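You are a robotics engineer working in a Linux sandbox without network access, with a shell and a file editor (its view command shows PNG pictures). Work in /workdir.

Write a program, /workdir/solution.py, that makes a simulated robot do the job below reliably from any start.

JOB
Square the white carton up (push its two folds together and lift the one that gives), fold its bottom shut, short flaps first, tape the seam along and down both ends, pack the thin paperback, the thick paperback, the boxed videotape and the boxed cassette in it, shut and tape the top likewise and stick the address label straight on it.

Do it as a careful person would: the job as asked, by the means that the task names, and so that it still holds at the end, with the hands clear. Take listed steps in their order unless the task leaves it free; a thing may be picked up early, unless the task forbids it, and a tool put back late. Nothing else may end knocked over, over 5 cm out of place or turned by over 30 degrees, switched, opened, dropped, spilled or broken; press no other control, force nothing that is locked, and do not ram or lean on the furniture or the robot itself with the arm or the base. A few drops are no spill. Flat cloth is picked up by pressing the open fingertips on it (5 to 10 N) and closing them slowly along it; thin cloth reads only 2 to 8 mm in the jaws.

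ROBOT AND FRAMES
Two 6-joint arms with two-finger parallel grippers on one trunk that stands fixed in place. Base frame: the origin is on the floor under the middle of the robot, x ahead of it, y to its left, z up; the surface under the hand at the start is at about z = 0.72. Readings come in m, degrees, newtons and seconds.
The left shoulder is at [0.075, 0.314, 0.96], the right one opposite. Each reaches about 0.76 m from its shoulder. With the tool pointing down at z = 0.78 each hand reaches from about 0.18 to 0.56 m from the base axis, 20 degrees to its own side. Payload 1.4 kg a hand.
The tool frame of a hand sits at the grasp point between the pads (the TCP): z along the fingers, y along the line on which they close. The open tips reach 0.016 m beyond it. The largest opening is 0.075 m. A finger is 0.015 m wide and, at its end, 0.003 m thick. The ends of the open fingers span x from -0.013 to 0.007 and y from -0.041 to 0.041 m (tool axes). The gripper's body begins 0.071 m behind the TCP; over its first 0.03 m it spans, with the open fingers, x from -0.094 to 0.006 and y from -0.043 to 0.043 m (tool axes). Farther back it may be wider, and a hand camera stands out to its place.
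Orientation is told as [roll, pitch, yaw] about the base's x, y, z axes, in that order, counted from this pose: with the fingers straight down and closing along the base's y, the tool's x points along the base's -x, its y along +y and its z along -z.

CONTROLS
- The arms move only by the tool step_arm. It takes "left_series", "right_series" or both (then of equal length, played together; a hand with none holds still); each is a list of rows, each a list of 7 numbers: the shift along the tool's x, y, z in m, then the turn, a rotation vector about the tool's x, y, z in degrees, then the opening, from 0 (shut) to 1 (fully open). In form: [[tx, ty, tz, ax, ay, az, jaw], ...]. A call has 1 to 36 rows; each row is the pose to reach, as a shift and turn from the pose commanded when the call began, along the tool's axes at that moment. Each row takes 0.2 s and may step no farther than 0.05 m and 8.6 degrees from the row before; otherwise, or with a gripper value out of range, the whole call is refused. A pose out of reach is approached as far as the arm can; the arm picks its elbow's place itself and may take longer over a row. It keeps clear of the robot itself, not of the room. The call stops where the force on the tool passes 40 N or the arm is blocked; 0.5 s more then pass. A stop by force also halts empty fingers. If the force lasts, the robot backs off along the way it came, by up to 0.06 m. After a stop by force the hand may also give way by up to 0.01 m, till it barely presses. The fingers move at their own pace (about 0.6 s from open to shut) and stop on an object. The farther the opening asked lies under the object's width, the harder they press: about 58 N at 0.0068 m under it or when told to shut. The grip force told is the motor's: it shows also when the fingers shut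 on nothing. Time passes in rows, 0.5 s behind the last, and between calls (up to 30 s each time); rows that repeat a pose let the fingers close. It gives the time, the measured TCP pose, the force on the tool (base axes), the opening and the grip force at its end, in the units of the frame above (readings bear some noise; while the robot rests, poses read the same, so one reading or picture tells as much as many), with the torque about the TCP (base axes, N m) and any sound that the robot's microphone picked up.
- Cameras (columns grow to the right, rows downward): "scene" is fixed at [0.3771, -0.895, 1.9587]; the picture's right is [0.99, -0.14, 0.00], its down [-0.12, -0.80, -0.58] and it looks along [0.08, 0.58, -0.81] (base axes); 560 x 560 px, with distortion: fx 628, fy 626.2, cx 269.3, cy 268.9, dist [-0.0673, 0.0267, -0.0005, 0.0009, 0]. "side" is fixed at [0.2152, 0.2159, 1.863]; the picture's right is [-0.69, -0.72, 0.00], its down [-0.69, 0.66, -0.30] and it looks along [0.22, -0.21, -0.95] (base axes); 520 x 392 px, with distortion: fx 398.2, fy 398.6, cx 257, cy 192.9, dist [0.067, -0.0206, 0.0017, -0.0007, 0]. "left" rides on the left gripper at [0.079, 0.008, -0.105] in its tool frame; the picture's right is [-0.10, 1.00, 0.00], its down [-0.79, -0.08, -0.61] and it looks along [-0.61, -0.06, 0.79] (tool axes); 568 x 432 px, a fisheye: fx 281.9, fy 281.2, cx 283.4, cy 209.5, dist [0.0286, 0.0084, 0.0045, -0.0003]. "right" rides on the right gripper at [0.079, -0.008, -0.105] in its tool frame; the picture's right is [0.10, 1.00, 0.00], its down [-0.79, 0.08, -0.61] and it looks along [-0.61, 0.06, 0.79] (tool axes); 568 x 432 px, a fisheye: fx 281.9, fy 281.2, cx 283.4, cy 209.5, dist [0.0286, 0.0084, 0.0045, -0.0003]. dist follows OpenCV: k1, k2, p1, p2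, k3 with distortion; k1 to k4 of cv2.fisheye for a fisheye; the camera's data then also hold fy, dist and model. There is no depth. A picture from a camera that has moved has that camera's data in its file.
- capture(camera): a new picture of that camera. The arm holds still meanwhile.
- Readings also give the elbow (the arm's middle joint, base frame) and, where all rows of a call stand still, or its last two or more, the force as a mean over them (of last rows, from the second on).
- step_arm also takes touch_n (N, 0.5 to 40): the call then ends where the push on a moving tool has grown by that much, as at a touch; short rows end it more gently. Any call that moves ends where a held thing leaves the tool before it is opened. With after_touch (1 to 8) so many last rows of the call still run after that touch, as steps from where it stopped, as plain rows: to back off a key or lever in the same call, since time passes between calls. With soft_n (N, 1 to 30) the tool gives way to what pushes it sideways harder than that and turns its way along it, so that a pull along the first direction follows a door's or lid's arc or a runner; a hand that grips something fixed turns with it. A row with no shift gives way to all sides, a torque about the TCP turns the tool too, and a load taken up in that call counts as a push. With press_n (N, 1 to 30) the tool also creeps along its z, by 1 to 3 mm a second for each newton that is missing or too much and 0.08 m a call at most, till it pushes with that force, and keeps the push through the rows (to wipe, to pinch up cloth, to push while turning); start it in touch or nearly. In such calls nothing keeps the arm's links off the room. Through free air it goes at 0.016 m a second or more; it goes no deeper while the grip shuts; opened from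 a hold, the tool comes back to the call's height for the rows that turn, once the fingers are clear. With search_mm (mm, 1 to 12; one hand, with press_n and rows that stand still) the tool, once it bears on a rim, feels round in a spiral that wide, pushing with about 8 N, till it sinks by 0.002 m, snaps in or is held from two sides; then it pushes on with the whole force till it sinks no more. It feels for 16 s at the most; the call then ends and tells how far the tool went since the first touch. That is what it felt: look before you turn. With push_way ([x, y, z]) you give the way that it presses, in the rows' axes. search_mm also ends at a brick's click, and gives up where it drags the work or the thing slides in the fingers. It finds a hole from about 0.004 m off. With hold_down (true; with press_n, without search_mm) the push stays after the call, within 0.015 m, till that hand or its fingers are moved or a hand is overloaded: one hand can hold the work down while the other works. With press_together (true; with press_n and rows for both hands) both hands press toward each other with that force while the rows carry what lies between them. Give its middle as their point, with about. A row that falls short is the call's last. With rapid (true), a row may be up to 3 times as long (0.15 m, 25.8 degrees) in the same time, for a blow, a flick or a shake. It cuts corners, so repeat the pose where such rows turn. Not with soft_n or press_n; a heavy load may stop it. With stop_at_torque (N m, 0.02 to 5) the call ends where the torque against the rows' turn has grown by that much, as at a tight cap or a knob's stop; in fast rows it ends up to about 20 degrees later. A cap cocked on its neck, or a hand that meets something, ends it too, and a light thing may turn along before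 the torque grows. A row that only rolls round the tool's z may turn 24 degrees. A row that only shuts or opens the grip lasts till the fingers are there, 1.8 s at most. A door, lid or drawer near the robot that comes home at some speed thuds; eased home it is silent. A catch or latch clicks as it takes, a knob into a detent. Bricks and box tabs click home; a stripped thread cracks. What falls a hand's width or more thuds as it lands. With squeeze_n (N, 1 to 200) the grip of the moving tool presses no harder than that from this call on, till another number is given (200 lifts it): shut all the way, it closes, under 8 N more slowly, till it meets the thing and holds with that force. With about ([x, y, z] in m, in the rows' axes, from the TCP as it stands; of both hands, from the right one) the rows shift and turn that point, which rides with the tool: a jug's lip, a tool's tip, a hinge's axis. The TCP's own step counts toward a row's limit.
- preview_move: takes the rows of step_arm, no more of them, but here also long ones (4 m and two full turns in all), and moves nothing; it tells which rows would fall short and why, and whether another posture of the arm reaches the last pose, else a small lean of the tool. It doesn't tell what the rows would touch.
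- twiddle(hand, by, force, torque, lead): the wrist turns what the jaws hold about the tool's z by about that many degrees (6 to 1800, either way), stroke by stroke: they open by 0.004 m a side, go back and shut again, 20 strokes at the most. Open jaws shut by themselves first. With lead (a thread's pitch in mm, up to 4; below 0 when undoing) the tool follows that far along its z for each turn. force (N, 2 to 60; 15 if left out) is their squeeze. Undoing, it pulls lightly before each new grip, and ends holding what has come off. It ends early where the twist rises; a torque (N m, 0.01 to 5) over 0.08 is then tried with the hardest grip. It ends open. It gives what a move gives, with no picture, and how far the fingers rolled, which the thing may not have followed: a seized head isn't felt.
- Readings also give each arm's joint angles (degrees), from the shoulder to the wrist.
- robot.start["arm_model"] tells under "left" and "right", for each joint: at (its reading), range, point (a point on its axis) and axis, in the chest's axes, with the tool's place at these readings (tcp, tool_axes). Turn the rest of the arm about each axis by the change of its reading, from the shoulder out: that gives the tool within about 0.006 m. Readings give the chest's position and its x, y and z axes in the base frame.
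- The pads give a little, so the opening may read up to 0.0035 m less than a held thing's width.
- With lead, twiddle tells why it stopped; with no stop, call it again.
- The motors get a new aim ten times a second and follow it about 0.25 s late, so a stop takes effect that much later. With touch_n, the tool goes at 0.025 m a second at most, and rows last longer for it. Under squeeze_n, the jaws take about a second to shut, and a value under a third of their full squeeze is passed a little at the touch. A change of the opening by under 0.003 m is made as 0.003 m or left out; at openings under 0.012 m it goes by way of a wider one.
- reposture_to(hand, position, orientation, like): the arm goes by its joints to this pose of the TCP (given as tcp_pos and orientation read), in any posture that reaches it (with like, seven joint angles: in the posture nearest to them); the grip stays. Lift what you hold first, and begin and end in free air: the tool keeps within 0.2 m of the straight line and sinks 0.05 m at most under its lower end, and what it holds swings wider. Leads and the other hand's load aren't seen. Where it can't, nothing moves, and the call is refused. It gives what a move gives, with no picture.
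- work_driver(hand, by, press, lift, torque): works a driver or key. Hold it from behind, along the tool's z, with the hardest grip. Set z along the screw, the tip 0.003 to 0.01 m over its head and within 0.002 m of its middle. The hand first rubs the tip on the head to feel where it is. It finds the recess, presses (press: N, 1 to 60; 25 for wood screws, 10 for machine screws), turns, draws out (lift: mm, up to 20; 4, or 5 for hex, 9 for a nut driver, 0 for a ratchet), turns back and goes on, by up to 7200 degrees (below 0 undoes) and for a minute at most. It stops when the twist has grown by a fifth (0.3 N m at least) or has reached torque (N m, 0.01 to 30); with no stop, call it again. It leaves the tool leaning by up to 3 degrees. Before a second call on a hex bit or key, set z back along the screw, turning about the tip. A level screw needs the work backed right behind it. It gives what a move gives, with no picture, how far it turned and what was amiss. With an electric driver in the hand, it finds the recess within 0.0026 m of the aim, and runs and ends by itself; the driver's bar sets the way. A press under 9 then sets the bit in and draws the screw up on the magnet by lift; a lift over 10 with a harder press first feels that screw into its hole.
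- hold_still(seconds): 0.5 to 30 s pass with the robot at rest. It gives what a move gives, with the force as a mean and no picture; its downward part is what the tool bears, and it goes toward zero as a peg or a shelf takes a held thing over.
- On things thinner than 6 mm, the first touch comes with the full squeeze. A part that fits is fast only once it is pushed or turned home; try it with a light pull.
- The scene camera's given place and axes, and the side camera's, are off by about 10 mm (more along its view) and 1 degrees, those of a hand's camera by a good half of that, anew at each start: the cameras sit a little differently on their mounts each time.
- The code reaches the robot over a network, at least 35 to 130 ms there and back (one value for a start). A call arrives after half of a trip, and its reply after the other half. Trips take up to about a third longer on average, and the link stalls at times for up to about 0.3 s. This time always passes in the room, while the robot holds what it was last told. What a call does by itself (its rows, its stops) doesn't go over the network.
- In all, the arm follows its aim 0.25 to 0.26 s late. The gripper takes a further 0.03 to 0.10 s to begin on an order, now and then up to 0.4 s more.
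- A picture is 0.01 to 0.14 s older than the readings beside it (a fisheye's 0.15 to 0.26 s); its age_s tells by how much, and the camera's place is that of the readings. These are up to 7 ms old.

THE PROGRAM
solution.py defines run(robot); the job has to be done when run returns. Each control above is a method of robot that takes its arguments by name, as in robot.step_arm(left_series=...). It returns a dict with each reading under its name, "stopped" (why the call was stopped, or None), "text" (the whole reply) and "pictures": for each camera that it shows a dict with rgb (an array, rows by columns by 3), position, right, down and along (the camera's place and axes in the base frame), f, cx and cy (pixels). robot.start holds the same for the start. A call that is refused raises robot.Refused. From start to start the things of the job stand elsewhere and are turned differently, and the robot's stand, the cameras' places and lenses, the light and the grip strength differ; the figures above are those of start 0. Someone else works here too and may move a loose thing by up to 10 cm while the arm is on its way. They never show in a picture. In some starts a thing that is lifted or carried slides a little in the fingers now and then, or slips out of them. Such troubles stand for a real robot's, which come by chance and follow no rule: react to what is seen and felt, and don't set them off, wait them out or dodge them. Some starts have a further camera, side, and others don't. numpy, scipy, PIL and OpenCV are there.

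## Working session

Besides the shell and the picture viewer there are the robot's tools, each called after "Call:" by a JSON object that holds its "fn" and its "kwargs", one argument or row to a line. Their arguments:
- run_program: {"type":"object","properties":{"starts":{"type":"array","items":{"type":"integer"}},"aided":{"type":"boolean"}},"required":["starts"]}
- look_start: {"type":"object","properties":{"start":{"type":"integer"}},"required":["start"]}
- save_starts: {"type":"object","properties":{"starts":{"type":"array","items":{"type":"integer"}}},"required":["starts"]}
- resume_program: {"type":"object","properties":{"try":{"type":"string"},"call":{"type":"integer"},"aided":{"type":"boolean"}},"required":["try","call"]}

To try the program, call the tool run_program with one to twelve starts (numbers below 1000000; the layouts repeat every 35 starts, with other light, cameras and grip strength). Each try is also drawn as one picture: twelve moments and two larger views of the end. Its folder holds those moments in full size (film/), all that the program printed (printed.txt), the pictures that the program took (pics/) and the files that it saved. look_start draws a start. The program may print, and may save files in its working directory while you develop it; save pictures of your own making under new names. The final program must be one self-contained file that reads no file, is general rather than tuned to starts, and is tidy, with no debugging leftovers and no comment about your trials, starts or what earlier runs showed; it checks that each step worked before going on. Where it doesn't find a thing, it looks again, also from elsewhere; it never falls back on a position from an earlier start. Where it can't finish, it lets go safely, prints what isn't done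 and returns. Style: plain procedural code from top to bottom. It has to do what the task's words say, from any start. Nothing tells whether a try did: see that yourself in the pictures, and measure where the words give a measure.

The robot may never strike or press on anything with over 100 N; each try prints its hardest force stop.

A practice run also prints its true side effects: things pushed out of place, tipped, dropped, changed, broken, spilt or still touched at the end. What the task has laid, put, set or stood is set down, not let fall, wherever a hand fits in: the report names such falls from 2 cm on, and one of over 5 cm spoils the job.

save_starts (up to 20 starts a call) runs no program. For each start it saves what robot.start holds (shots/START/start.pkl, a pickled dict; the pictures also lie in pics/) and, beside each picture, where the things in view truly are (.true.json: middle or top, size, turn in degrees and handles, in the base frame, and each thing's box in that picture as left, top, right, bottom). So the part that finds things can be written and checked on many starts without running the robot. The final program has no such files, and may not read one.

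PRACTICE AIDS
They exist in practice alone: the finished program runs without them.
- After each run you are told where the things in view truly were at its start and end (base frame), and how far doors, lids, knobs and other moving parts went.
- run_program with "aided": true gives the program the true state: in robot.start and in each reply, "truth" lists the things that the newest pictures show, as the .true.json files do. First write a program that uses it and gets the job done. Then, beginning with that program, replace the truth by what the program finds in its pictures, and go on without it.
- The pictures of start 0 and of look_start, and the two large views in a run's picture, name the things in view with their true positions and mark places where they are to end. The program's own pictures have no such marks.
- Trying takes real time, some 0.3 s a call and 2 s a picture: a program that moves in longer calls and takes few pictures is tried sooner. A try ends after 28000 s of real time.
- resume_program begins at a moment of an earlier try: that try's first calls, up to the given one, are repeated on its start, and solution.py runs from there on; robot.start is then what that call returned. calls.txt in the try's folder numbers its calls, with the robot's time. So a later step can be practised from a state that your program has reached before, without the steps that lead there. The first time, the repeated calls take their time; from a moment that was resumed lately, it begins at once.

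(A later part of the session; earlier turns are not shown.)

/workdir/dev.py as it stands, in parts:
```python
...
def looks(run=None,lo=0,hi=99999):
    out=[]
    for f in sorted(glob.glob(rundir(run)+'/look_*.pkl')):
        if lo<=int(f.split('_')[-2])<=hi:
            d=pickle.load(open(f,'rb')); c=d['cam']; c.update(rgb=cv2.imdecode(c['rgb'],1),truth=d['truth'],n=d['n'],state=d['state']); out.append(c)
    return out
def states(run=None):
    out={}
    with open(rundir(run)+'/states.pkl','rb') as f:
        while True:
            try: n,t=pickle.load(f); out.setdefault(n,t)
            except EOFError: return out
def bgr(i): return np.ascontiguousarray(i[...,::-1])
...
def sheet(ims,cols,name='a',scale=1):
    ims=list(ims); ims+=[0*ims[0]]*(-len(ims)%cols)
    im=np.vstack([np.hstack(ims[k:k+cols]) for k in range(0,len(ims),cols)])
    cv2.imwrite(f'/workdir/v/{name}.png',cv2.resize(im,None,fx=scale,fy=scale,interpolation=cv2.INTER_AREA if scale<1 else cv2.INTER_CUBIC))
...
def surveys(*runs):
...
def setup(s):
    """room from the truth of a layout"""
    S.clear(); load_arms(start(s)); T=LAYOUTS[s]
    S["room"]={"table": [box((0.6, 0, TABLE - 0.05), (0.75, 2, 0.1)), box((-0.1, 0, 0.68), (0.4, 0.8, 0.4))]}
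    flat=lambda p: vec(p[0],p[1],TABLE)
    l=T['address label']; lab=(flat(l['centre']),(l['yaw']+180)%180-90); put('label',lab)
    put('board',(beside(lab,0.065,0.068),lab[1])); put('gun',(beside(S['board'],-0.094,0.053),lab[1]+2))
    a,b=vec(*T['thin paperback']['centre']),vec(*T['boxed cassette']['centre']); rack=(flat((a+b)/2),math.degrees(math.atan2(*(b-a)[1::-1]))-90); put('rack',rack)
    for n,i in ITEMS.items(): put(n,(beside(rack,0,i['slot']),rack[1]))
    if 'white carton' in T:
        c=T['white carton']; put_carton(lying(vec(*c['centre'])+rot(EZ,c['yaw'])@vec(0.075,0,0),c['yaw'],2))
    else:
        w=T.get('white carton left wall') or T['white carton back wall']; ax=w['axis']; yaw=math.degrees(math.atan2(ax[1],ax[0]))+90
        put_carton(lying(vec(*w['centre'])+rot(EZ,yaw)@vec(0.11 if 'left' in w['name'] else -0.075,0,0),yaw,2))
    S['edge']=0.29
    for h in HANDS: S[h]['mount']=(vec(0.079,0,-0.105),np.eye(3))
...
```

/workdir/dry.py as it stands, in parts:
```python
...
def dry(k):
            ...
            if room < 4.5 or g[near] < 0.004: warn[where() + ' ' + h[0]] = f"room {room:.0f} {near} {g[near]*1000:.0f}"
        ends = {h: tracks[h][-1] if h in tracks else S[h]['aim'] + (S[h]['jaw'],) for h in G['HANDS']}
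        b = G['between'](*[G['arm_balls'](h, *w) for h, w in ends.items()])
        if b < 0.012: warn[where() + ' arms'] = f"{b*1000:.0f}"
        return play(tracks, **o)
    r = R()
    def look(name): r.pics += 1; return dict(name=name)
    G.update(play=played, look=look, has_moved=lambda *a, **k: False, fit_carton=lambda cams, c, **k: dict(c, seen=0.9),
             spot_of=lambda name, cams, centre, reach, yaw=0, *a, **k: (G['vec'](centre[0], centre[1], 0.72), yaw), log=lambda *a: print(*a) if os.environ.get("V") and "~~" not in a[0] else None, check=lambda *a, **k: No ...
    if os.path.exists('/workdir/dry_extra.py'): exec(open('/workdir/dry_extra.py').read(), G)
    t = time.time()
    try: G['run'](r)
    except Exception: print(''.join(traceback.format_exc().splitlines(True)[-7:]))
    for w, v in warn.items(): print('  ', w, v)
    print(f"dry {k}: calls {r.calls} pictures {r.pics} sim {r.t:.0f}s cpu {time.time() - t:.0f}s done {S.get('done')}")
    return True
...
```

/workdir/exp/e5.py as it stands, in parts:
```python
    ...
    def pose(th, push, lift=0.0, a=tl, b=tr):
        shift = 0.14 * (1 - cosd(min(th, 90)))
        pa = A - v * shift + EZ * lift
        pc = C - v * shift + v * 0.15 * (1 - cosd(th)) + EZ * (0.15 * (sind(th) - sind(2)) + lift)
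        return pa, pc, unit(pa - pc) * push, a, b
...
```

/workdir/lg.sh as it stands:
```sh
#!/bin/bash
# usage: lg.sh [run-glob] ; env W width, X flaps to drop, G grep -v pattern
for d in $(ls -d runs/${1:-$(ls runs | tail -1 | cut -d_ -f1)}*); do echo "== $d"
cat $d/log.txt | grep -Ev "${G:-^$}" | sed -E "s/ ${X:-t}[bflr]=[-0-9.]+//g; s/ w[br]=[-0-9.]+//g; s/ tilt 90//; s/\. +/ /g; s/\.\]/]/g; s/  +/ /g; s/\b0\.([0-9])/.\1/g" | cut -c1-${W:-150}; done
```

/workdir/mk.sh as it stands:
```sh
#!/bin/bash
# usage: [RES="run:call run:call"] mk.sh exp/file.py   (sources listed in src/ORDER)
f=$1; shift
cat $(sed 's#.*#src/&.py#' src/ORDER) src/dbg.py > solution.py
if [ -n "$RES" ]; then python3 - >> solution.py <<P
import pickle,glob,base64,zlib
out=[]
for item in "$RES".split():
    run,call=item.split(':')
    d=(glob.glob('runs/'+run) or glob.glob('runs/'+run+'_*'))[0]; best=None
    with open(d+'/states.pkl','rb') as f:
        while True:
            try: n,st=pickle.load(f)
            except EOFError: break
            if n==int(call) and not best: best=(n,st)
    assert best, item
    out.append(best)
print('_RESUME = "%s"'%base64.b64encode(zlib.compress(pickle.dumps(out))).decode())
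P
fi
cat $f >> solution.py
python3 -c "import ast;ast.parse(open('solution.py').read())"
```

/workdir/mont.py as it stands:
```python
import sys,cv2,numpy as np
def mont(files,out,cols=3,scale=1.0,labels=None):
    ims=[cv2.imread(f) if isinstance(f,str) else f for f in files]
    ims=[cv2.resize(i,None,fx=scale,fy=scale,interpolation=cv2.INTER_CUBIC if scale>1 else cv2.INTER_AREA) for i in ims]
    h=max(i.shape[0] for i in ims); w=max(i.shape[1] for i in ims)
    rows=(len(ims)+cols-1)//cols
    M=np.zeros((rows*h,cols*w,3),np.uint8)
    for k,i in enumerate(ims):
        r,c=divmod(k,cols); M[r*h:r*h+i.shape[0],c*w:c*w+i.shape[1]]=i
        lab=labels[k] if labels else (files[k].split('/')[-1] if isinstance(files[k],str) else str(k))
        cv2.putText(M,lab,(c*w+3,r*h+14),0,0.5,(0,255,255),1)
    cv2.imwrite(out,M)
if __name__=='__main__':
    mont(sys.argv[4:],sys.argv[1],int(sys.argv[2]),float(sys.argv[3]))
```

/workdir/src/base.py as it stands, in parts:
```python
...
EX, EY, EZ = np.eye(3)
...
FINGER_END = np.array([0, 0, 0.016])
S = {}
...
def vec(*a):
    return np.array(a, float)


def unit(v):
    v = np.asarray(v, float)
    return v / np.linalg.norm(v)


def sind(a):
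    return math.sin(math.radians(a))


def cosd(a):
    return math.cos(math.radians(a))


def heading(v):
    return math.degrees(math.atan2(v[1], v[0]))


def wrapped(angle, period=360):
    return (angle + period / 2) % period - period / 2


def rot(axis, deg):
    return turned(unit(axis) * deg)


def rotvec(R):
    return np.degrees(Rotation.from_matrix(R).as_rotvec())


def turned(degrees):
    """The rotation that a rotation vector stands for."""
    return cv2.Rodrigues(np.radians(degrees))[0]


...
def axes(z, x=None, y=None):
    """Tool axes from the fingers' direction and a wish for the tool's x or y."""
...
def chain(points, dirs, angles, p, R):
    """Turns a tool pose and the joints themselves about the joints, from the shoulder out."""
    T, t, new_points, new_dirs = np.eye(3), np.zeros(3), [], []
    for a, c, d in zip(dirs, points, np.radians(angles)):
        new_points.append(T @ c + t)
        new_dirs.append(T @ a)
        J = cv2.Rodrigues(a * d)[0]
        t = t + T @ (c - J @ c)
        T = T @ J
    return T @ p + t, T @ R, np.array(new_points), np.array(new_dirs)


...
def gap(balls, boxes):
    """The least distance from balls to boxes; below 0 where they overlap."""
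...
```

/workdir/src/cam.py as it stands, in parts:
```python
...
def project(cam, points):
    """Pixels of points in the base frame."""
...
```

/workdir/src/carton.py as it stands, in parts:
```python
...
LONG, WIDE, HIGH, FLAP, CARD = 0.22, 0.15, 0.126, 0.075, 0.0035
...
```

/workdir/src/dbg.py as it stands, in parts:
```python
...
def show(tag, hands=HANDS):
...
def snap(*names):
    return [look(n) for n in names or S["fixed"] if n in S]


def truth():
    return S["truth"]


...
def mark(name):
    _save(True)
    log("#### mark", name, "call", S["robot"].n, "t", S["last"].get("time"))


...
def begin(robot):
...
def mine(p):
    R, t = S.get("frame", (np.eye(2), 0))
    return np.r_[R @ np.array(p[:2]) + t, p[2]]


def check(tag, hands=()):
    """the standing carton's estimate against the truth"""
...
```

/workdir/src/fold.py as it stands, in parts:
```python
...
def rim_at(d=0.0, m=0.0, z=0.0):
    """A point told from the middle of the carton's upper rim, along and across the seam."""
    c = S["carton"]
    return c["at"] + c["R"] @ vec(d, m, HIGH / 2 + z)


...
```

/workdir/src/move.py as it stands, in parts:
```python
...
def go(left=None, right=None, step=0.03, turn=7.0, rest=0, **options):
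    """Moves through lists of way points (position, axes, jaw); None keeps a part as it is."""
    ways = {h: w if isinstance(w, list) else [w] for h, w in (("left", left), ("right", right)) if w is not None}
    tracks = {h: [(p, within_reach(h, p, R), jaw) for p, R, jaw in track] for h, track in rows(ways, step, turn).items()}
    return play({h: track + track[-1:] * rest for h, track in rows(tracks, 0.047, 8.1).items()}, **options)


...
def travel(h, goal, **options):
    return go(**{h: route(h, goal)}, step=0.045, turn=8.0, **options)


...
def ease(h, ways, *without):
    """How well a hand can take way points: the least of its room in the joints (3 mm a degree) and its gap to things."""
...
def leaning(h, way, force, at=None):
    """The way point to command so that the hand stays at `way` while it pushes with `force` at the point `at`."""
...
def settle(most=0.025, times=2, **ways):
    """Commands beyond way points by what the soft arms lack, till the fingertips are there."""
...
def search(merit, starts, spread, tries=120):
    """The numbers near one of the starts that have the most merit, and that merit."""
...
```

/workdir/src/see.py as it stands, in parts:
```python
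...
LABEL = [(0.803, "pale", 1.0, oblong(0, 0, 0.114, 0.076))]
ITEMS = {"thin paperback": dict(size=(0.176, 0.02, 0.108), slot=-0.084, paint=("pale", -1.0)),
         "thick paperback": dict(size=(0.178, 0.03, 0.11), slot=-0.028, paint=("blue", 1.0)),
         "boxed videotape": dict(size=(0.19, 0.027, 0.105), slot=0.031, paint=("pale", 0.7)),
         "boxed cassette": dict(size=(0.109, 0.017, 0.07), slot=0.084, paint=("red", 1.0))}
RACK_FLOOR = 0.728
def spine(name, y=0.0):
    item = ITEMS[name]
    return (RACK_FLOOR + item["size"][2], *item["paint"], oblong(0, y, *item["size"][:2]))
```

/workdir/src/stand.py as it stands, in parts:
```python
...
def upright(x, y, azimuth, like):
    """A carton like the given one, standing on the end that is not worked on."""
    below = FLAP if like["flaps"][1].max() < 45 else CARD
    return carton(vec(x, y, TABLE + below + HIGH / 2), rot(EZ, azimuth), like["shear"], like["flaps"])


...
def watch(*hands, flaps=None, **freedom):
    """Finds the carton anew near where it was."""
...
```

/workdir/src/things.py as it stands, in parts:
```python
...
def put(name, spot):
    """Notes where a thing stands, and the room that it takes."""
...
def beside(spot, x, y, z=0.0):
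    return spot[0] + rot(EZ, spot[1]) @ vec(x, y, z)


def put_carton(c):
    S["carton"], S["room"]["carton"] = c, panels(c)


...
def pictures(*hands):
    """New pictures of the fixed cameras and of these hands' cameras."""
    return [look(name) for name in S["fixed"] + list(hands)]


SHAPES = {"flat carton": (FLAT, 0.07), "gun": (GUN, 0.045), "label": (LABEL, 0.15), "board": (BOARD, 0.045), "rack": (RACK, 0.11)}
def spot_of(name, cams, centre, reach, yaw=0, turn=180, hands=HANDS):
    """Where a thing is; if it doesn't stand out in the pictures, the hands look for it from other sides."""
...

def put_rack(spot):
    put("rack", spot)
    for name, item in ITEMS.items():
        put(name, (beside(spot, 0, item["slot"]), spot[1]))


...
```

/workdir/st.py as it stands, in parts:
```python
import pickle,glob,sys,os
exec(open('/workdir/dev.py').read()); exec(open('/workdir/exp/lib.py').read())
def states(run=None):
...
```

```bash
cd /workdir && cat > src/pack.py <<'E'


# ---------------------------------------------------------------- packing

OVER_FLAPS = HIGH + FLAP + 0.012


def item_balls(name):
    """Points round both faces of an item, from its middle."""
    ring = np.array([(x, y, z) for x in (-1, -0.5, 0, 0.5, 1) for y in (-1, 1) for z in (-1, -0.33, 0.33, 1) if 1 in (abs(x), abs(z))])
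    return np.c_[ring * ITEMS[name]["size"] / 2, np.zeros(len(ring))]


def item_grip(name, beyond, lean):
    """The left hand's pose in an item's frame: on its spine, beyond its middle and leaning along it."""
    R = axes((-sind(lean), 0, -cosd(lean)), x=EX)
    return vec(-beyond, 0, ITEMS[name]["size"][2] / 2 - ITEMS[name]["depth"]) - R @ FINGER_END, R


def holding(pose, grip, jaw=0.0):
    return pose[0] + pose[1] @ grip[0], pose[1] @ grip[1], jaw


def in_rack(name, turn, lift=0.0):
    at, yaw = S[name]
    return vec(at[0], at[1], RACK_FLOOR + ITEMS[name]["size"][2] / 2 + lift), rot(EZ, yaw + turn)


def in_carton(name, d, m, lift, pitch=0.0, tilt=0.0):
    """An item's pose with its lowest corner that far over the carton's floor."""
    R = rot(EX, tilt) @ rot(EY, pitch)
    return rim_at(d, m, 2 * CARD - HIGH - CARD + lift + np.abs(R[2]) @ ITEMS[name]["size"] / 2), S["carton"]["R"] @ R


def way_in(name, x, m=0.0, lifts=(OVER_FLAPS, 0.16, 0.11, 0.06, 0.0), tilt=0.0):
    """Poses on an item's way down; x holds its place along the seam and its pitch, at the top and on the floor."""
    return [in_carton(name, np.interp(z, (0.06, OVER_FLAPS), x[1::-1]), m, z, np.interp(z, (0, 0.06, OVER_FLAPS), (x[3], x[3], x[2])), tilt) for z in lifts]


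def plan_packing(name):
    """The grip, its side and the way into the carton that leave most room."""
    jaw, points, card = (ITEMS[name]["size"][1] + 0.02) / 0.075, item_balls(name), S["room"]["carton"]

    def merit(x):
        grip, poses = item_grip(name, x[1], x[2]), way_in(name, x[3:])
        take = ease("left", [holding(in_rack(name, 180 * round(x[0]), z), grip, jaw) for z in (0, 0.035)], "rack")
        least = min(take, ease("left", [holding(pose, grip, 0.3) for pose in poses], name), 0.015, ITEMS[name]["size"][0] / 2 - 0.02 - abs(x[1]),
                    min(gap(np.c_[at + points[:, :3] @ R.T, points[:, 3]], card[:4] + card[4:8]) for at, R in poses[1:]))
        return least - np.abs(x[1:] - (0.01, 15, 0, 0, 0, 0)) @ (0.1, 5e-5, 0.02, 0.02, 3e-5, 6e-4)
    starts = [(side, beyond, lean, 0, -0.01, max(0, 35 - lean), 0) for side in (0, 1) for beyond, lean in ((0.025, 15), (0.04, 30), (-0.01, 35))]
    return search(merit, starts, (0, 0.012, 5, 0.005, 0.005, 5, 2), 200)
E
sed -i 's/slot=-0.084, /slot=-0.084, depth=0.022, /; s/slot=-0.028, /slot=-0.028, depth=0.022, /; s/slot=0.031, /slot=0.031, depth=0.022, /; s/slot=0.084, /slot=0.084, depth=0.014, /' src/see.py
grep -q pack src/ORDER || echo pack >> src/ORDER
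cat > /tmp/a.py <<'E'
exec(open('/workdir/dev.py').read())
import sys
def log(*a): pass
for s in map(int,sys.argv[1:]):
    setup(s); c=S['carton']; c['shear']=90; c['flaps'][1]=90; put_carton(upright(0.455,-0.025,132,c)); out=f"{s:2d}"
    for n in ITEMS:
        own=S['room'].pop(n); S['room'][n]=own
        t=time.time(); x,m=plan_packing(n); del S['room'][n]
        out+=f" | {m*1000:3.0f} {np.int32(np.round(x*(1,1000,1,1000,1000,1,1)))}"
    print(out.replace('  ',' ').replace('  ',' '), round(time.time()-t,1))
E
python3 /tmp/a.py 9 0 2 7 24
```

```text
 9 | -6 [ 0 7 43 -1 -12 3 1] | -2 [ 0 19 31 3 -10 3 0] | -1 [ 0 11 19 3 -8 14 1] | -0 [ 0 28 22 -2 -16 27 0] 0.7
 0 | 1 [ 0 42 30 -5 -13 11 -2] | 5 [ 0 57 31 4 -8 16 0] | -2 [ 0 13 15 2 -6 19 -1] | -0 [ 0 28 22 -2 -16 27 0] 0.7
 2 | 1 [ 0 42 30 -5 -13 11 -2] | 5 [ 0 57 31 4 -8 16 0] | -1 [ 0 11 19 3 -8 14 1] | -0 [ 0 28 22 -2 -16 27 0] 0.7
 7 | -6 [ 0 0 32 0 -7 2 2] | -2 [ 0 43 33 8 -14 7 -3] | -3 [ 0 20 21 0 -14 24 -1] | -0 [ 0 28 22 -2 -16 27 0] 0.7
24 | -2 [ 1 21 30 4 -10 3 0] | 4 [ 1 56 32 12 -10 10 0] | -0 [ 1 46 28 1 -8 15 -1] | -3 [ 1 -6 28 -2 -15 -2 -1] 0.5
```

```bash
cd /workdir && cat > /tmp/a.py <<'E'
exec(open('/workdir/dev.py').read())
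import sys
def log(*a): pass
setup(0); c=S['carton']; c['shear']=90; c['flaps'][1]=90
for k in list(S['room']):
    if k!='table': del S['room'][k]
for spot in ((0.455,-0.025,132),(0.42,0.03,135),(0.39,0.07,140)):
  put_carton(upright(*spot,c)); card=S['room']['carton']
  print(spot, round(np.linalg.norm((S['carton']['at']-S['left']['shoulder'])[:2]),3))
  for n in ('thin paperback','boxed videotape','boxed cassette'):
    pts=item_balls(n)
    for a in (0,0.02,0.04):
      out=f"  {n[:12]:12s} a={a:.2f}"
      for th in (0,10,20,30,40):
        g=item_grip(n,a,th); res=[]
        for z in (OVER_FLAPS,0.12,0.06,0):
            best=(-1,)
            for d in np.arange(-0.05,0.031,0.005):
                for al in ((0,) if z==0 else range(-10,41,5)):
                    at,R=in_carton(n,d,0,z,al); gi=gap(np.c_[at+pts[:,:3]@R.T,pts[:,3]],card[:8]) if abs(d)<0.015 or 'cass' in n else -1
                    if gi>best[0]: best=max(best,(min(gi,0.02,ease('left',[holding((at,R),g,0.3)])),))
            res.append(max(-9,round(best[0]*1000)))
        out+=f" |{th:2d}: "+" ".join(f"{r:2d}" for r in res)
      print(out)
E
python3 /tmp/a.py
```

```text
(0.455, -0.025, 132) 0.511
  thin paperba a=0.00 | 0: 20 20 11 -9 |10: 20 20 18 -7 |20: 20 20 20 -4 |30: 20 20 18 -3 |40: 20 20 18 -4
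  thin paperba a=0.02 | 0: 20 20  9 -9 |10: 20 20 14 -7 |20: 20 20 20 -9 |30: 20 20 18 -5 |40: 20 20 14 -4
  thin paperba a=0.04 | 0: 20 20  8 -9 |10: 20 20 11 -9 |20: 20 20 18  4 |30: 20 20 18 -3 |40: 20 20 13 -8
  boxed videot a=0.00 | 0: 20 20  8 -9 |10: 20 20 11 -6 |20: 20 20 15 -4 |30: 20 20 14 -3 |40: 20 20 15 -4
  boxed videot a=0.02 | 0: 20 20  8 -9 |10: 20 20  8 -6 |20: 20 20 15 -9 |30: 20 20 11 -5 |40: 20 18  8 -4
  boxed videot a=0.04 | 0: 15 17  8 -9 |10: 20 20  8 -9 |20: 20 20 11  2 |30: 20 20 11 -3 |40: 20 16  8 -8
  boxed casset a=0.00 | 0: 20 20 20 -5 |10: 20 20 20 -3 |20: 20 20 20  1 |30: 20 20 20 -3 |40: 20 20 20 -4
  boxed casset a=0.02 | 0: 20 20 20 -9 |10: 20 20 20 -5 |20: 20 20 20  1 |30: 20 20 18  6 |40: 20 20 13  5
  boxed casset a=0.04 | 0: 20 20 20 -9 |10: 20 20 20 -5 |20: 20 20 20  1 |30: 20 20 17  6 |40: 20 20 17 11
(0.42, 0.03, 135) 0.45
  thin paperba a=0.00 | 0: 20 20 18 10 |10: 20 20 20 -7 |20: 20 20 20 -4 |30: 20 20 18 -3 |40: 20 20 18 -4
  thin paperba a=0.02 | 0: 20 20 18  1 |10: 20 20 20  2 |20: 20 20 20 -9 |30: 20 20 18 -5 |40: 20 20 14 -4
  thin paperba a=0.04 | 0: 20 20 14 -3 |10: 20 20 20 -1 |20: 20 20 20  4 |30: 20 20 18 -3 |40: 20 20 13 -8
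  boxed videot a=0.00 | 0: 20 20 15  8 |10: 20 20 15 -9 |20: 20 20 15 -4 |30: 20 20 14 -3 |40: 20 20 15 -4
  boxed videot a=0.02 | 0: 20 20 11  0 |10: 20 20 15  1 |20: 20 20 15 -9 |30: 20 20 11 -5 |40: 20 18  8 -4
  boxed videot a=0.04 | 0: 20 20  8 -2 |10: 20 20 15 -1 |20: 20 20 15  2 |30: 20 20 11 -3 |40: 20 16  8 -8
  boxed casset a=0.00 | 0: 20 20 20  0 |10: 20 20 20  0 |20: 20 20 20  1 |30: 20 20 20 -3 |40: 20 20 20 -4
  boxed casset a=0.02 | 0: 20 20 20  0 |10: 20 20 20  0 |20: 20 20 20  1 |30: 20 20 20  6 |40: 20 20 13  6
  boxed casset a=0.04 | 0: 20 20 20 -2 |10: 20 20 20  0 |20: 20 20 20  1 |30: 20 20 19  6 |40: 20 20 17 11
(0.39, 0.07, 140) 0.402
  thin paperba a=0.00 | 0: 20 20 20 10 |10: 20 20 20 -7 |20: 20 20 20 -4 |30: 20 20 18 -3 |40: 20 20 18 -4
  thin paperba a=0.02 | 0: 20 20 20  1 |10: 20 20 20  2 |20: 20 20 20 -9 |30: 20 20 18 -5 |40: 20 20 14 -4
  thin paperba a=0.04 | 0: 20 20 18 -9 |10: 20 20 20 -1 |20: 20 20 20  4 |30: 20 20 18 -3 |40: 20 20 13 -8
  boxed videot a=0.00 | 0: 20 20 15  8 |10: 20 20 15 -9 |20: 20 20 15 -4 |30: 20 20 14 -3 |40: 20 20 15 -4
  boxed videot a=0.02 | 0: 20 20 15  0 |10: 20 20 15  1 |20: 20 20 15 -9 |30: 20 20 11 -5 |40: 20 18  8 -4
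  boxed videot a=0.04 | 0: 20 20 14 -9 |10: 20 20 15 -1 |20: 20 20 15  2 |30: 20 20 11 -3 |40: 20 16  8 -8
  boxed casset a=0.00 | 0: 20 20 20  0 |10: 20 20 20  0 |20: 20 20 20  1 |30: 20 20 20 -3 |40: 20 20 20 -4
  boxed casset a=0.02 | 0: 20 20 20  0 |10: 20 20 20  0 |20: 20 20 20  1 |30: 20 20 20  6 |40: 20 20 13  5
  boxed casset a=0.04 | 0: 20 20 20 -4 |10: 20 20 20  0 |20: 20 20 20  1 |30: 20 20 19  6 |40: 20 20 17 11
```

```bash
cd /workdir && rm -f v/a.png && cat > /tmp/a.py <<'E'
exec(open('/workdir/dev.py').read())
DS=surveys(); ims=[]
for s in (18,15,19,27):
    if s not in DS: continue
    setup(s); c=S['rack'][0]+0.03*EZ
    best=sorted([(np.linalg.norm(k['at']-c),i) for i,k in enumerate(DS[s]) if k['name']=='left' and 90<project(k,c)[0]<478 and 70<project(k,c)[1]<300])
    for _,i in best[:2]:
        k=DS[s][i]; u,v=np.int32(project(k,c)); im=cv2.copyMakeBorder(bgr(k['rgb']),200,200,200,200,0)[v+100:v+300,u+100:u+300]
        ims.append(cv2.resize(im,None,fx=1.7,fy=1.7,interpolation=cv2.INTER_CUBIC))
print(len(ims), sorted(DS)); sheet(ims,4)
E
python3 /tmp/a.py; grep -il rack shots/9/pics/*.true.json; python3 -c "
import json;print([t['name'] for t in json.load(open('/workdir/shots/9/pics/000_scene.true.json'))['things']])"
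```

```text
2 [0, 6, 9, 13, 20, 27, 29, 34]
['white carton', 'thin paperback', 'white carton inside', 'thick paperback', 'boxed videotape', 'boxed cassette', 'address label', 'white carton back bottom flap', 'white carton front bottom flap', 'white carton left bottom flap', 'white carton back wall', 'white carton left wall', 'white carton back top flap', 'white carton front top flap', 'white carton left top flap', 'blue tape gun']
```

View /workdir/v/a.png

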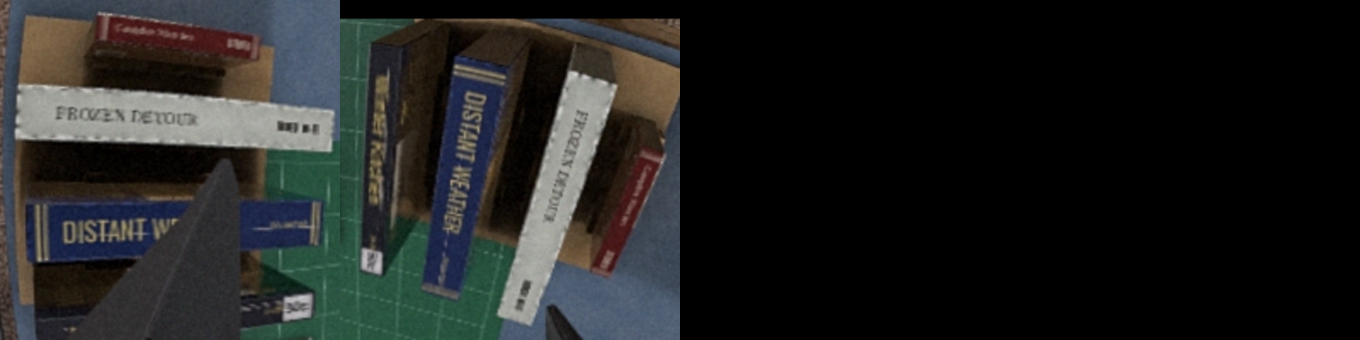

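```bash
cd /workdir && python3 - <<'E'
import re
s=open('src/things.py').read()
s=s.replace('''def put_rack(spot):
    put("rack", spot)
    for name, item in ITEMS.items():
        put(name, (beside(spot, 0, item["slot"]), spot[1]))
''','''def put_rack(spot):
    put("rack", spot)
    for name in S.setdefault("racked", list(ITEMS)):
        put(name, (beside(spot, 0, ITEMS[name]["slot"]), spot[1]))
''')
open('src/things.py','w').write(s)
E
cat >> src/pack.py <<'E'


def see_rack(cams):
    """Finds the rack anew by the items that are still in it, and tells whether it is where it was."""
    old, names = S["rack"], S.setdefault("racked", list(ITEMS))
    SHAPES["rack"] = [spine(name, ITEMS[name]["slot"]) for name in names], 0.028 * len(names)
    put_rack(spot_of("rack", cams, old[0], 0.12, old[1], 40, ["left"]))
    return np.linalg.norm(S["rack"][0] - old[0]) < 0.012 and abs(wrapped(S["rack"][1] - old[1])) < 5


def grip_item(name, side, grip):
    """Grips an item in the rack, and gives the hand's pose in its frame; None if the item isn't there."""
    thick = ITEMS[name]["size"][1]
    jaw = (thick + 0.02) / 0.075
    travel("left", holding(in_rack(name, side, 0.07), grip, jaw), rest=1)
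    if not see_rack(pictures("left")):
        return None
    pose, hand = in_rack(name, side), S["left"]
    go(left=[holding(in_rack(name, side, z), grip, jaw) for z in (0.035, 0.002)], step=0.015, rest=1)
    settle(left=holding(pose, grip, jaw))
    go(left=(None, None, 0), rest=2, squeeze_n=200)
    log("   gripped", name, hand["width"], np.round(1000 * (pose[1].T @ (hand["p"] - pose[0]) - grip[0])), np.round(rotvec(pose[1].T @ hand["R"] @ grip[1].T)))
    if abs(hand["width"] - thick + 0.002) < 0.005:
        return (hand["p"] - pose[0]) @ pose[1] * vec(1, 0, 1), axes(hand["R"][:, 2] @ pose[1] * vec(1, 0, 1), x=EX)
    go(left=[(None, None, jaw)] * 2 + [holding(in_rack(name, side, 0.07), grip, jaw)])
    return None
E
cat >> src/dbg.py <<'E'


def ti(tag, names=ITEMS, rel=False):
    """the items' true places"""
    out = f"   I {tag} n={S['robot'].n}:"
    for n in names:
        t = truth().get(n)
        if t and t["fresh"]:
            p = mine(t["centre"])
            if rel:
                out += f" {n.split()[rel - 1][:5]} {np.round(1000 * (p - rim_at(0, 0, -HIGH + CARD)) @ S['carton']['R'])} y{wrapped(t['yaw'] - heading(S['carton']['R'][:, 0]), 180):.0f} t{t['tilt']}"
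            else:
                out += f" {np.round(1000 * p)} y{t['yaw']} t{t['tilt']}"
    log(out)
E
cat > exp/t1.py <<'E'


def run(robot):
    robot = begin(robot)
    name = "boxed videotape"
    snap(); ti("start"); log(truth()[name])
    grip = grip_item(name, 0, item_grip(name, 0.0, 20)) or grip_item(name, 0, item_grip(name, 0.0, 20))
    snap("left"); ti("gripped")
    at, yaw = S["rack"]
    pull = 0.03 * unit((S["left"]["shoulder"] - at) * vec(1, 1, 0))
    ways = []
    for t in np.linspace(0, 1, 5)[1:]:
        put_rack((at + t * pull, yaw + 20 * t))
        ways.append(leaning("left", holding(in_rack(name, 0), grip), 5 * unit(pull), in_rack(name, 0, -0.04)[0]))
    go(left=ways, step=0.008, turn=3, rest=2)
    show("pulled", ["left"]); snap(); snap("left"); ti("pulled")
    go(left=[holding(in_rack(name, 0), grip)] * 2 + [holding(in_rack(name, 0), grip, 0.62)] * 3 + [holding(in_rack(name, 0, 0.07), grip, 0.62)], step=0.015)
    log(S["rack"])
    see_rack(pictures("left")); ti("off")
    mark("pulled")
E
RES="074_start9:261" ./mk.sh exp/t1.py && sed -i 's/tg=lambda \*a: None,/tg=lambda *a: None, ti=lambda *a, **k: None,/; s/0.022 if .take_gun. in where() else 0.003/0.022 if "take_gun" in where() else G["ITEMS"][next(f for f, _ in traceback.walk_stack(None) if f.f_code.co_name == "grip_item").f_locals["name"]]["size"][1] - 0.002 if "grip_item" in where() else 0.003/' dry.py && V=1 python3 dry.py; python3 -c "
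exec(open('/workdir/dev.py').read());print(states('074')[261]['rack'])"
```

```text
{'name': 'boxed videotape', 'centre': [0.561, 0.331, 0.78], 'size': [0.105, 0.19, 0.027], 'yaw': -132.0, 'tilt': 90, 'foot_top_z': [0.728, 0.833], 'fresh': True}
   gripped boxed videotape 0.025 [-0.  0.  2.] [-0. -0. -0.]
[pulled] t=444.5 
   l p=[0.5032 0.3289 0.8212] err=[-0. -0. -0.] rerr=[ 0.  0. -0.] F=[0. 0. 0.] w=0.003 q=[ -5.  43.  83.  44.  81. -24.]
  File "/workdir/solution.py", line 1808, in run
    log(S["rack"])
    ~~~^^^^^^^^^^^
  File "/workdir/dry.py", line 43, in <lambda>
    spot_of=lambda name, cams, centre, reach, yaw=0, *a, **k: (G['vec'](centre[0], centre[1], 0.72), yaw), log=lambda *a: print(*a) if os.environ.get("V") and "~~" not in a[0] else None, check=lambda *a, **k: None, tt=lambda *a: None, tg=lambda *a: None, ti=lambda *a, **k: None, report=lambda *a: None, true_grip=lambda: S["grip"])
                                                                                                                                                               ^^^^^^^^^^^^^^^^
ValueError: The truth value of an array with more than one element is ambiguous. Use a.any() or a.all()

   grip_item:1589 l room 35 boxed videotape -13
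    l room 36 boxed videotape -13
dry 0: calls 5 pictures 9 sim 447s cpu 0s done ['found', 'square', 'stood', 'short', 'long', 'gun', 'taped', 'laid', 'turned']
(array([0.579, 0.364, 0.72 ]), 138.25)
```

```bash
cd /workdir && sed -i 's/"~~" not in a\[0\]/"~~" not in str(a[0])/' dry.py && python3 dry.py
```

```text
   grip_item:1589 l room 35 boxed videotape -13
    l room 36 boxed videotape -13
dry 0: calls 5 pictures 12 sim 447s cpu 0s done ['found', 'square', 'stood', 'short', 'long', 'gun', 'taped', 'laid', 'turned']
```

Call:
{"fn": "resume_program", "kwargs": {
  "try": "074_start9",
  "call": 261,
  "aided": true
}}

```text
start 9: the program ran to its end; ended at 452 s after 19 calls; force stops 0; side effects: none; picture: runs/075_start9/film.png
truly, at the start (base frame, m): white carton middle [0.495, 0.045, 0.722], turned -90.0 degrees; thin paperback middle [0.639, 0.417, 0.782], turned -132.0 degrees; white carton inside top [0.437, 0.045, 0.798], turned -90.0 degrees; thick paperback middle [0.601, 0.375, 0.783], turned -132.0 degrees; boxed videotape middle [0.561, 0.331, 0.78], turned -132.0 degrees; boxed cassette middle [0.525, 0.292, 0.763], turned -132.0 degrees; address label middle [0.445, -0.448, 0.803], turned -90.0 degrees; white carton back bottom flap middle [0.393, -0.105, 0.731], turned to 0.0 degrees (shut 90.0, open 0.0); white carton front bottom flap middle [0.393, 0.045, 0.722], turned to 0.0 degrees (shut 90.0, open 0.0); white carton left bottom flap middle [0.397, 0.08, 0.728], turned to 0.0 degrees (shut 90.0, open 0.0); white carton back wall middle [0.494, -0.105, 0.731], turned to 178.0 degrees (shut 90.0, open 0.0); white carton left wall middle [0.495, 0.08, 0.728], turned to 2.0 degrees (shut 90.0, open 0.0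); white carton back top flap middle [0.596, -0.105, 0.731], turned to 0.0 degrees (shut 90.0, open 0.0); white carton front top flap middle [0.596, 0.045, 0.722], turned to 0.0 degrees (shut 90.0, open 0.0); white carton left top flap middle [0.592, 0.08, 0.728], turned to 0.0 degrees (shut 90.0, open 0.0); blue tape gun middle [0.508, -0.306, 0.757], turned 2.0 degrees
truly, at the end (base frame, m): white carton middle [0.512, 0.014, 0.785], turned -52.0 degrees; thin paperback middle [0.603, 0.42, 0.782], turned 78.0 degrees; white carton inside top [0.452, -0.033, 0.728], turned -52.0 degrees; thick paperback middle [0.574, 0.371, 0.783], turned -123.0 degrees; boxed videotape middle [0.543, 0.32, 0.78], turned -124.0 degrees; boxed cassette middle [0.517, 0.274, 0.763], turned -123.0 degrees; address label middle [0.445, -0.448, 0.803], turned -90.0 degrees; order rack middle [0.559, 0.347, 0.735], turned -120.0 degrees; white carton back top flap middle [0.391, -0.08, 0.886], turned to 0.0 degrees (shut 90.0, open 0.0); white carton back wall middle [0.391, -0.08, 0.785], turned to 90.2 degrees (shut 90.0, open 0.0); white carton right top flap middle [0.52, -0.122, 0.882], turned to -0.0 degrees (shut 90.0, open 0.0); blue tape gun middle [0.36, -0.312, 0.757], turned 48.0 degrees; white carton left top flap middle [0.383, 0.056, 0.882], turned to -0.3 degrees (shut 90.0, open 0.0); white carton front top flap middle [0.512, 0.014, 0.886], turned to 1.1 degrees (shut 90.0, open 0.0); white carton left wall middle [0.383, 0.055, 0.785], turned to 89.8 degrees (shut 90.0, open 0.0); white carton right wall middle [0.52, -0.122, 0.785], turned to 89.8 degrees (shut 90.0, open 0.0)
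truly, parts that move: white carton back bottom flap turns from 90 (shut) to 0 (open) degrees: 0 at the start, 0 to 90.3 on the way, 90.2 at the end; white carton front bottom flap turns from 90 (shut) to 0 (open) degrees: 0 at the start, 0 to 90.2 on the way, 90.2 at the end; white carton left bottom flap turns from 90 (shut) to 0 (open) degrees: 0 at the start, 0 to 90 on the way, 89.9 at the end; white carton back wall turns from 90 (shut) to 0 (open) degrees: 178 at the start, 90.2 to 178 on the way, 90.2 at the end; white carton left wall turns from 90 (shut) to 0 (open) degrees: 2 at the start, 2 to 89.8 on the way, 89.8 at the end; white carton back top flap turns from 90 (shut) to 0 (open) degrees: 0 at the start, -1.1 to 0 on the way, 0 at the end; white carton front top flap turns from 90 (shut) to 0 (open) degrees: 0 at the start, -3.5 to 3.5 on the way, 1.1 at the end; white carton left top flap turns from 90 (shut) to 0 (open) degrees: 0 at the start, -0.3 to 0 on the way, -0.3 at the end
```

```bash
cd /workdir && W=220 ./lg.sh
```

```text
== runs/075_start9
 I start n=263: [635 426 782] y-132.0 t90 [597 383 783] y-132.0 t90 [558 339 780] y-132.0 t90 [522 299 763] y-132.0 t90
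{'name': 'boxed videotape', 'centre': [.561, .331, .78], 'size': [.105, .19, .027], 'yaw': -132.0, 'tilt': 90, 'foot_top_z': [.728, .833], 'fresh': True}
 find rack [.576 .364] 138.5 .86
 gripped boxed videotape .0267 [ 3 1 -6] [ 1 -1 -0]
 I gripped n=272: [635 426 782] y-73.0 t90 [597 383 783] y-73.0 t90 [557 339 780] y37.0 t90 [522 299 763] y-73.0 t90
[pulled] t=448.4 
 l p=[.5301 .3344 .8218] err=[32 4 8] rerr=[ 1 -8 -9] F=[ 2.9 4 16.2] w=.0267 q=[ -5 43 83 38 79 -33]
 I pulled n=276: [599 428 782] y89.0 t90 [570 380 783] y89.0 t90 [538 330 780] y66.0 t90 [513 283 763] y89.0 t90
(array([.5462, .3603, .72 ]), np.float64(158.5))
 find rack [.553 .357] 152.0 .71
 I off n=280: [599 428 782] y78.0 t90 [570 379 783] y-123.0 t90 [540 328 780] y-124.0 t90 [515 281 763] y-123.0 t90
#### mark pulled call 280 t 451.8
```

```bash
cd /workdir && rm -f v/a.png && cat > /tmp/a.py <<'E'
exec(open('/workdir/dev.py').read())
L=[c for c in looks('075') if c['name']=='left']
print([c['n'] for c in L])
ims=[]
for c in (L[0],L[1],L[2],L[3]):
    im=bgr(c['rgb']).copy(); ims.append(im)
sheet(ims,2)
E
python3 /tmp/a.py
```

```text
[267, 272, 276, 280]
```

View /workdir/v/a.png

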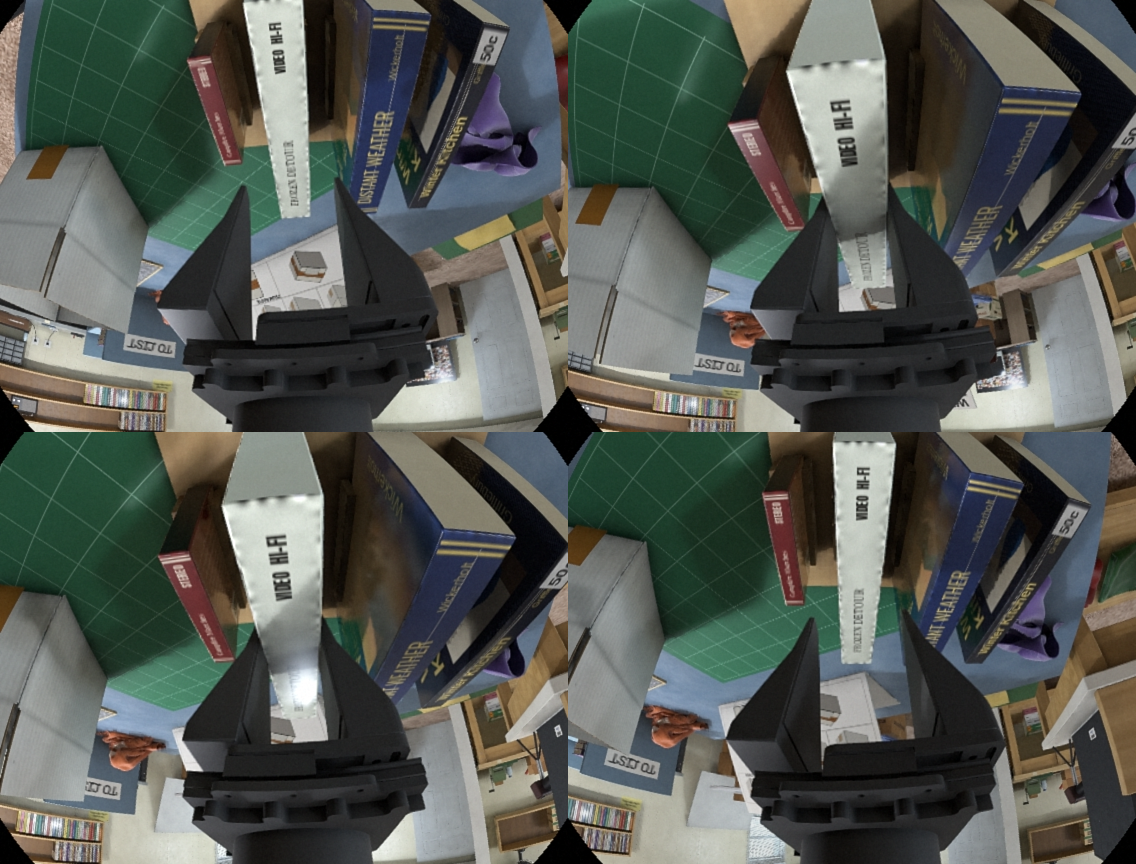

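```bash
cd /workdir && python3 - <<'E'
s=open('src/pack.py').read()
s=s.replace("(0.1, 5e-5, 0.02, 0.02, 3e-5, 6e-4)","(0.04, 5e-5, 0.02, 0.02, 3e-5, 6e-4)").replace("((0.025, 15), (0.04, 30), (-0.01, 35))","((0.04, 20), (0.06, 30), (0.02, 35))")
s=s.replace("in_rack(name, 180 * round(x[0]), z)","in_rack(name, x[0], z)").replace("for side in (0, 1) for beyond","for side in (0, 180) for beyond")
s+='''

def held_pose(grip):
    R = S["left"]["R"] @ grip[1].T
    return S["left"]["p"] - R @ grip[0], R


def lower(grip, poses, step=0.015):
    """Leads the held item through poses; what it then lacks is added to later poses."""
    shift, turn = S["trim"]
    reply = go(left=[holding((at + shift, turned(turn) @ R), grip) for at, R in poses], step=step, turn=5, rest=1)
    at, R = held_pose(grip)
    S["trim"] = np.clip(shift + 0.7 * (poses[-1][0] - at), -0.015, 0.015), np.clip(turn + 0.7 * rotvec(poses[-1][1] @ R.T), -5, 5)
    Rc = S["carton"]["R"]
    log("   L", S["robot"].n, "want", np.round(1000 * (poses[-1][0] - rim_at(0, 0, CARD - HIGH)) @ Rc), "err", np.round(1000 * (at - poses[-1][0]) @ Rc), np.round(rotvec(R @ poses[-1][1].T) @ Rc, 1), "F", np.round(S["left"]["force"] @ Rc), "w", S["left"]["width"])
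    return reply


def pack(name):
    item, hand = ITEMS[name], S["left"]
    for _ in range(4):
        x, room = plan_packing(name)
        log("   plan", name, np.round(x, 3), room)
        grip = grip_item(name, x[0], item_grip(name, x[1], x[2]))
        if grip:
            break
    snap("left")
    balls = item_balls(name)
    hand["load"], hand["weight"] = [np.c_[(balls[:, :3] - grip[0]) @ grip[1], balls[:, 3]]], (item["weight"], -grip[0] @ grip[1])
    del S["room"][name]
    S["racked"].remove(name)
    go(left=[holding(in_rack(name, x[0], z), grip) for z in (0.04, 0.13)], step=0.02, rest=1)
    show("lifted", ["left"]); snap("left")
    watch("right"); check("before"); ti("lifted", [name]); log(np.round(1000 * held_pose(grip)[0]))
    first, last, tilt = item["lane"]
    way = way_in(name, x[3:], first, tilt=tilt)
    travel("left", holding(way[0], grip), rest=1)
    snap("left"); snap(); ti("over", [name], 1); mark("over")
    S["trim"] = np.zeros(3), np.zeros(3)
    lower(grip, way[:1])
    lower(grip, way[1:3])
    lower(grip, way[3:4])
    snap("left"); snap(); ti("in", rel=1)
    lower(grip, way_in(name, x[3:], first, (0.008,), tilt))
    if last != first:
        lower(grip, way_in(name, x[3:], last, (0.006,), tilt), 0.006)
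    snap("left"); snap(); ti("low", rel=1)
    lower(grip, way_in(name, x[3:], last, (-0.002,), tilt), 0.006)
    hand.update(load=[], weight=None)
    p, R = hand["aim"]
    jaw = (item["size"][1] + 0.01) / 0.075
    go(left=[(p, R, 0)] + [(p, R, jaw)] * 3, squeeze_n=200)
    go(left=[holding(pose, grip, jaw) for pose in way_in(name, x[3:], last, (0.03, 0.06), tilt)], step=0.015, rest=1)
    snap("left"); snap(); ti("off", rel=1); check("after")
    go(left=[holding(pose, grip, jaw) for pose in way_in(name, x[3:], last / 2, (0.11, 0.16), 0)])
'''
open('src/pack.py','w').write(s)
s=open('src/see.py').read()
a=s.index('ITEMS = {'); b=s.index('RACK_FLOOR')
s=s[:a]+'''ITEMS = {"thin paperback": dict(size=(0.176, 0.02, 0.108), slot=-0.084, paint=("pale", -1.0), weight=2.0, depth=0.022, lane=(-0.028, -0.028, 0)),
         "thick paperback": dict(size=(0.178, 0.03, 0.11), slot=-0.028, paint=("blue", 1.0), weight=3.0, depth=0.022, lane=(0.012, -0.028, 0)),
         "boxed videotape": dict(size=(0.19, 0.027, 0.105), slot=0.031, paint=("pale", 0.7), weight=2.5, depth=0.022, lane=(0.018, -0.004, 0)),
         "boxed cassette": dict(size=(0.109, 0.017, 0.07), slot=0.084, paint=("red", 1.0), weight=0.8, depth=0.014, lane=(0.05, 0.05, 12))}
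'''+s[b:]
open('src/see.py','w').write(s)
E
cat > exp/t1.py <<'E'


def run(robot):
    robot = begin(robot)
    S["packed"] = True
    for name in list(S["racked"])[:2]:
        pack(name)
        mark(name)
E
RES="075_start9:280" ./mk.sh exp/t1.py && V=1 python3 dry.py | grep -v "   L "
```

```text
   plan thin paperback [ 0.     0.059 33.389  0.006 -0.009 12.729  0.222] 0.005060713004649747
   gripped thin paperback 0.018000000000000002 [-0.  0.  2.] [-0. -0. -0.]
[lifted] t=459.0 
   l p=[0.6395 0.4085 0.9639] err=[3. 1. 5.] rerr=[ 0. -1. -0.] F=[0. 0. 0.] w=0.003 q=[-14.  52.  41.  52.  68. -37.]
[604. 434. 911.]
#### mark over call 285 t 464.3
#### mark thin paperback call 293 t 476.5
   plan thick paperback [ 0.     0.059 29.132  0.018 -0.007 22.68   0.903] 0.005929114993259993
   gripped thick paperback 0.027999999999999997 [-0.  0.  2.] [-0. -0. -0.]
[lifted] t=485.9 
   l p=[0.614  0.3587 0.9672] err=[3. 1. 5.] rerr=[ 0. -1. -0.] F=[0. 0. 0.] w=0.003 q=[ -9.  50.  42.  60.  73. -33.]
[575. 383. 914.]
#### mark over call 298 t 491.4
#### mark thick paperback call 307 t 506.1
   grip_item:1587<pack:1618 l room 4 thin paperback 9
   grip_item:1589<pack:1618 l room 25 thick paperback -15
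   pack:1626 l room 7 rack -2
dry 0: calls 27 pictures 40 sim 506s cpu 2s done ['found', 'square', 'stood', 'short', 'long', 'gun', 'taped', 'laid', 'turned']
```

Call:
{"fn": "resume_program", "kwargs": {
  "try": "075_start9",
  "call": 280,
  "aided": true
}}

```text
start 9: the program ran to its end; ended at 522 s after 79 calls; force stops 0; side effects: none; picture: runs/076_start9/film.png
truly, at the start (base frame, m): white carton middle [0.495, 0.045, 0.722], turned -90.0 degrees; thin paperback middle [0.639, 0.417, 0.782], turned -132.0 degrees; white carton inside top [0.437, 0.045, 0.798], turned -90.0 degrees; thick paperback middle [0.601, 0.375, 0.783], turned -132.0 degrees; boxed videotape middle [0.561, 0.331, 0.78], turned -132.0 degrees; boxed cassette middle [0.525, 0.292, 0.763], turned -132.0 degrees; address label middle [0.445, -0.448, 0.803], turned -90.0 degrees; white carton back bottom flap middle [0.393, -0.105, 0.731], turned to 0.0 degrees (shut 90.0, open 0.0); white carton front bottom flap middle [0.393, 0.045, 0.722], turned to 0.0 degrees (shut 90.0, open 0.0); white carton left bottom flap middle [0.397, 0.08, 0.728], turned to 0.0 degrees (shut 90.0, open 0.0); white carton back wall middle [0.494, -0.105, 0.731], turned to 178.0 degrees (shut 90.0, open 0.0); white carton left wall middle [0.495, 0.08, 0.728], turned to 2.0 degrees (shut 90.0, open 0.0); white carton back top flap middle [0.596, -0.105, 0.731], turned to 0.0 degrees (shut 90.0, open 0.0); white carton front top flap middle [0.596, 0.045, 0.722], turned to 0.0 degrees (shut 90.0, open 0.0); white carton left top flap middle [0.592, 0.08, 0.728], turned to 0.0 degrees (shut 90.0, open 0.0); blue tape gun middle [0.508, -0.306, 0.757], turned 2.0 degrees
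truly, at the end (base frame, m): white carton middle [0.513, 0.014, 0.785], turned -52.0 degrees; thin paperback middle [0.491, -0.004, 0.781], turned -117.0 degrees; white carton inside top [0.452, -0.033, 0.728], turned -52.0 degrees; thick paperback middle [0.48, -0.031, 0.782], turned -68.0 degrees; boxed videotape middle [0.543, 0.32, 0.78], turned 60.0 degrees; boxed cassette middle [0.517, 0.274, 0.763], turned 60.0 degrees; address label middle [0.445, -0.448, 0.803], turned -90.0 degrees; white carton front top flap middle [0.512, 0.014, 0.886], turned to 1.1 degrees (shut 90.0, open 0.0); white carton back top flap middle [0.391, -0.08, 0.886], turned to 0.0 degrees (shut 90.0, open 0.0); white carton right top flap middle [0.52, -0.122, 0.882], turned to -0.0 degrees (shut 90.0, open 0.0); white carton left top flap middle [0.383, 0.056, 0.882], turned to -0.3 degrees (shut 90.0, open 0.0); white carton right wall middle [0.52, -0.122, 0.785], turned to 89.8 degrees (shut 90.0, open 0.0); white carton back wall middle [0.391, -0.08, 0.785], turned to 90.2 degrees (shut 90.0, open 0.0); white carton left wall middle [0.383, 0.055, 0.785], turned to 89.8 degrees (shut 90.0, open 0.0); blue tape gun middle [0.36, -0.312, 0.757], turned 48.0 degrees; white carton right bottom flap middle [0.497, -0.091, 0.726], turned to 89.8 degrees (shut 90.0, open 0.0)
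truly, parts that move: white carton back bottom flap turns from 90 (shut) to 0 (open) degrees: 0 at the start, 0 to 90.2 on the way, 90.1 at the end; white carton front bottom flap turns from 90 (shut) to 0 (open) degrees: 0 at the start, 0 to 90.2 on the way, 90.1 at the end; white carton left bottom flap turns from 90 (shut) to 0 (open) degrees: 0 at the start, 0 to 89.9 on the way, 89.8 at the end; white carton back wall turns from 90 (shut) to 0 (open) degrees: 178 at the start, 90.2 to 178 on the way, 90.2 at the end; white carton left wall turns from 90 (shut) to 0 (open) degrees: 2 at the start, 2 to 89.8 on the way, 89.8 at the end; white carton back top flap turns from 90 (shut) to 0 (open) degrees: 0 at the start, 0 to 0 on the way, 0 at the end; white carton front top flap turns from 90 (shut) to 0 (open) degrees: 0 at the start, 0 to 1.1 on the way, 1.1 at the end; white carton left top flap turns from 90 (shut) to 0 (open) degrees: 0 at the start, -0.3 to 0 on the way, -0.3 at the end
```

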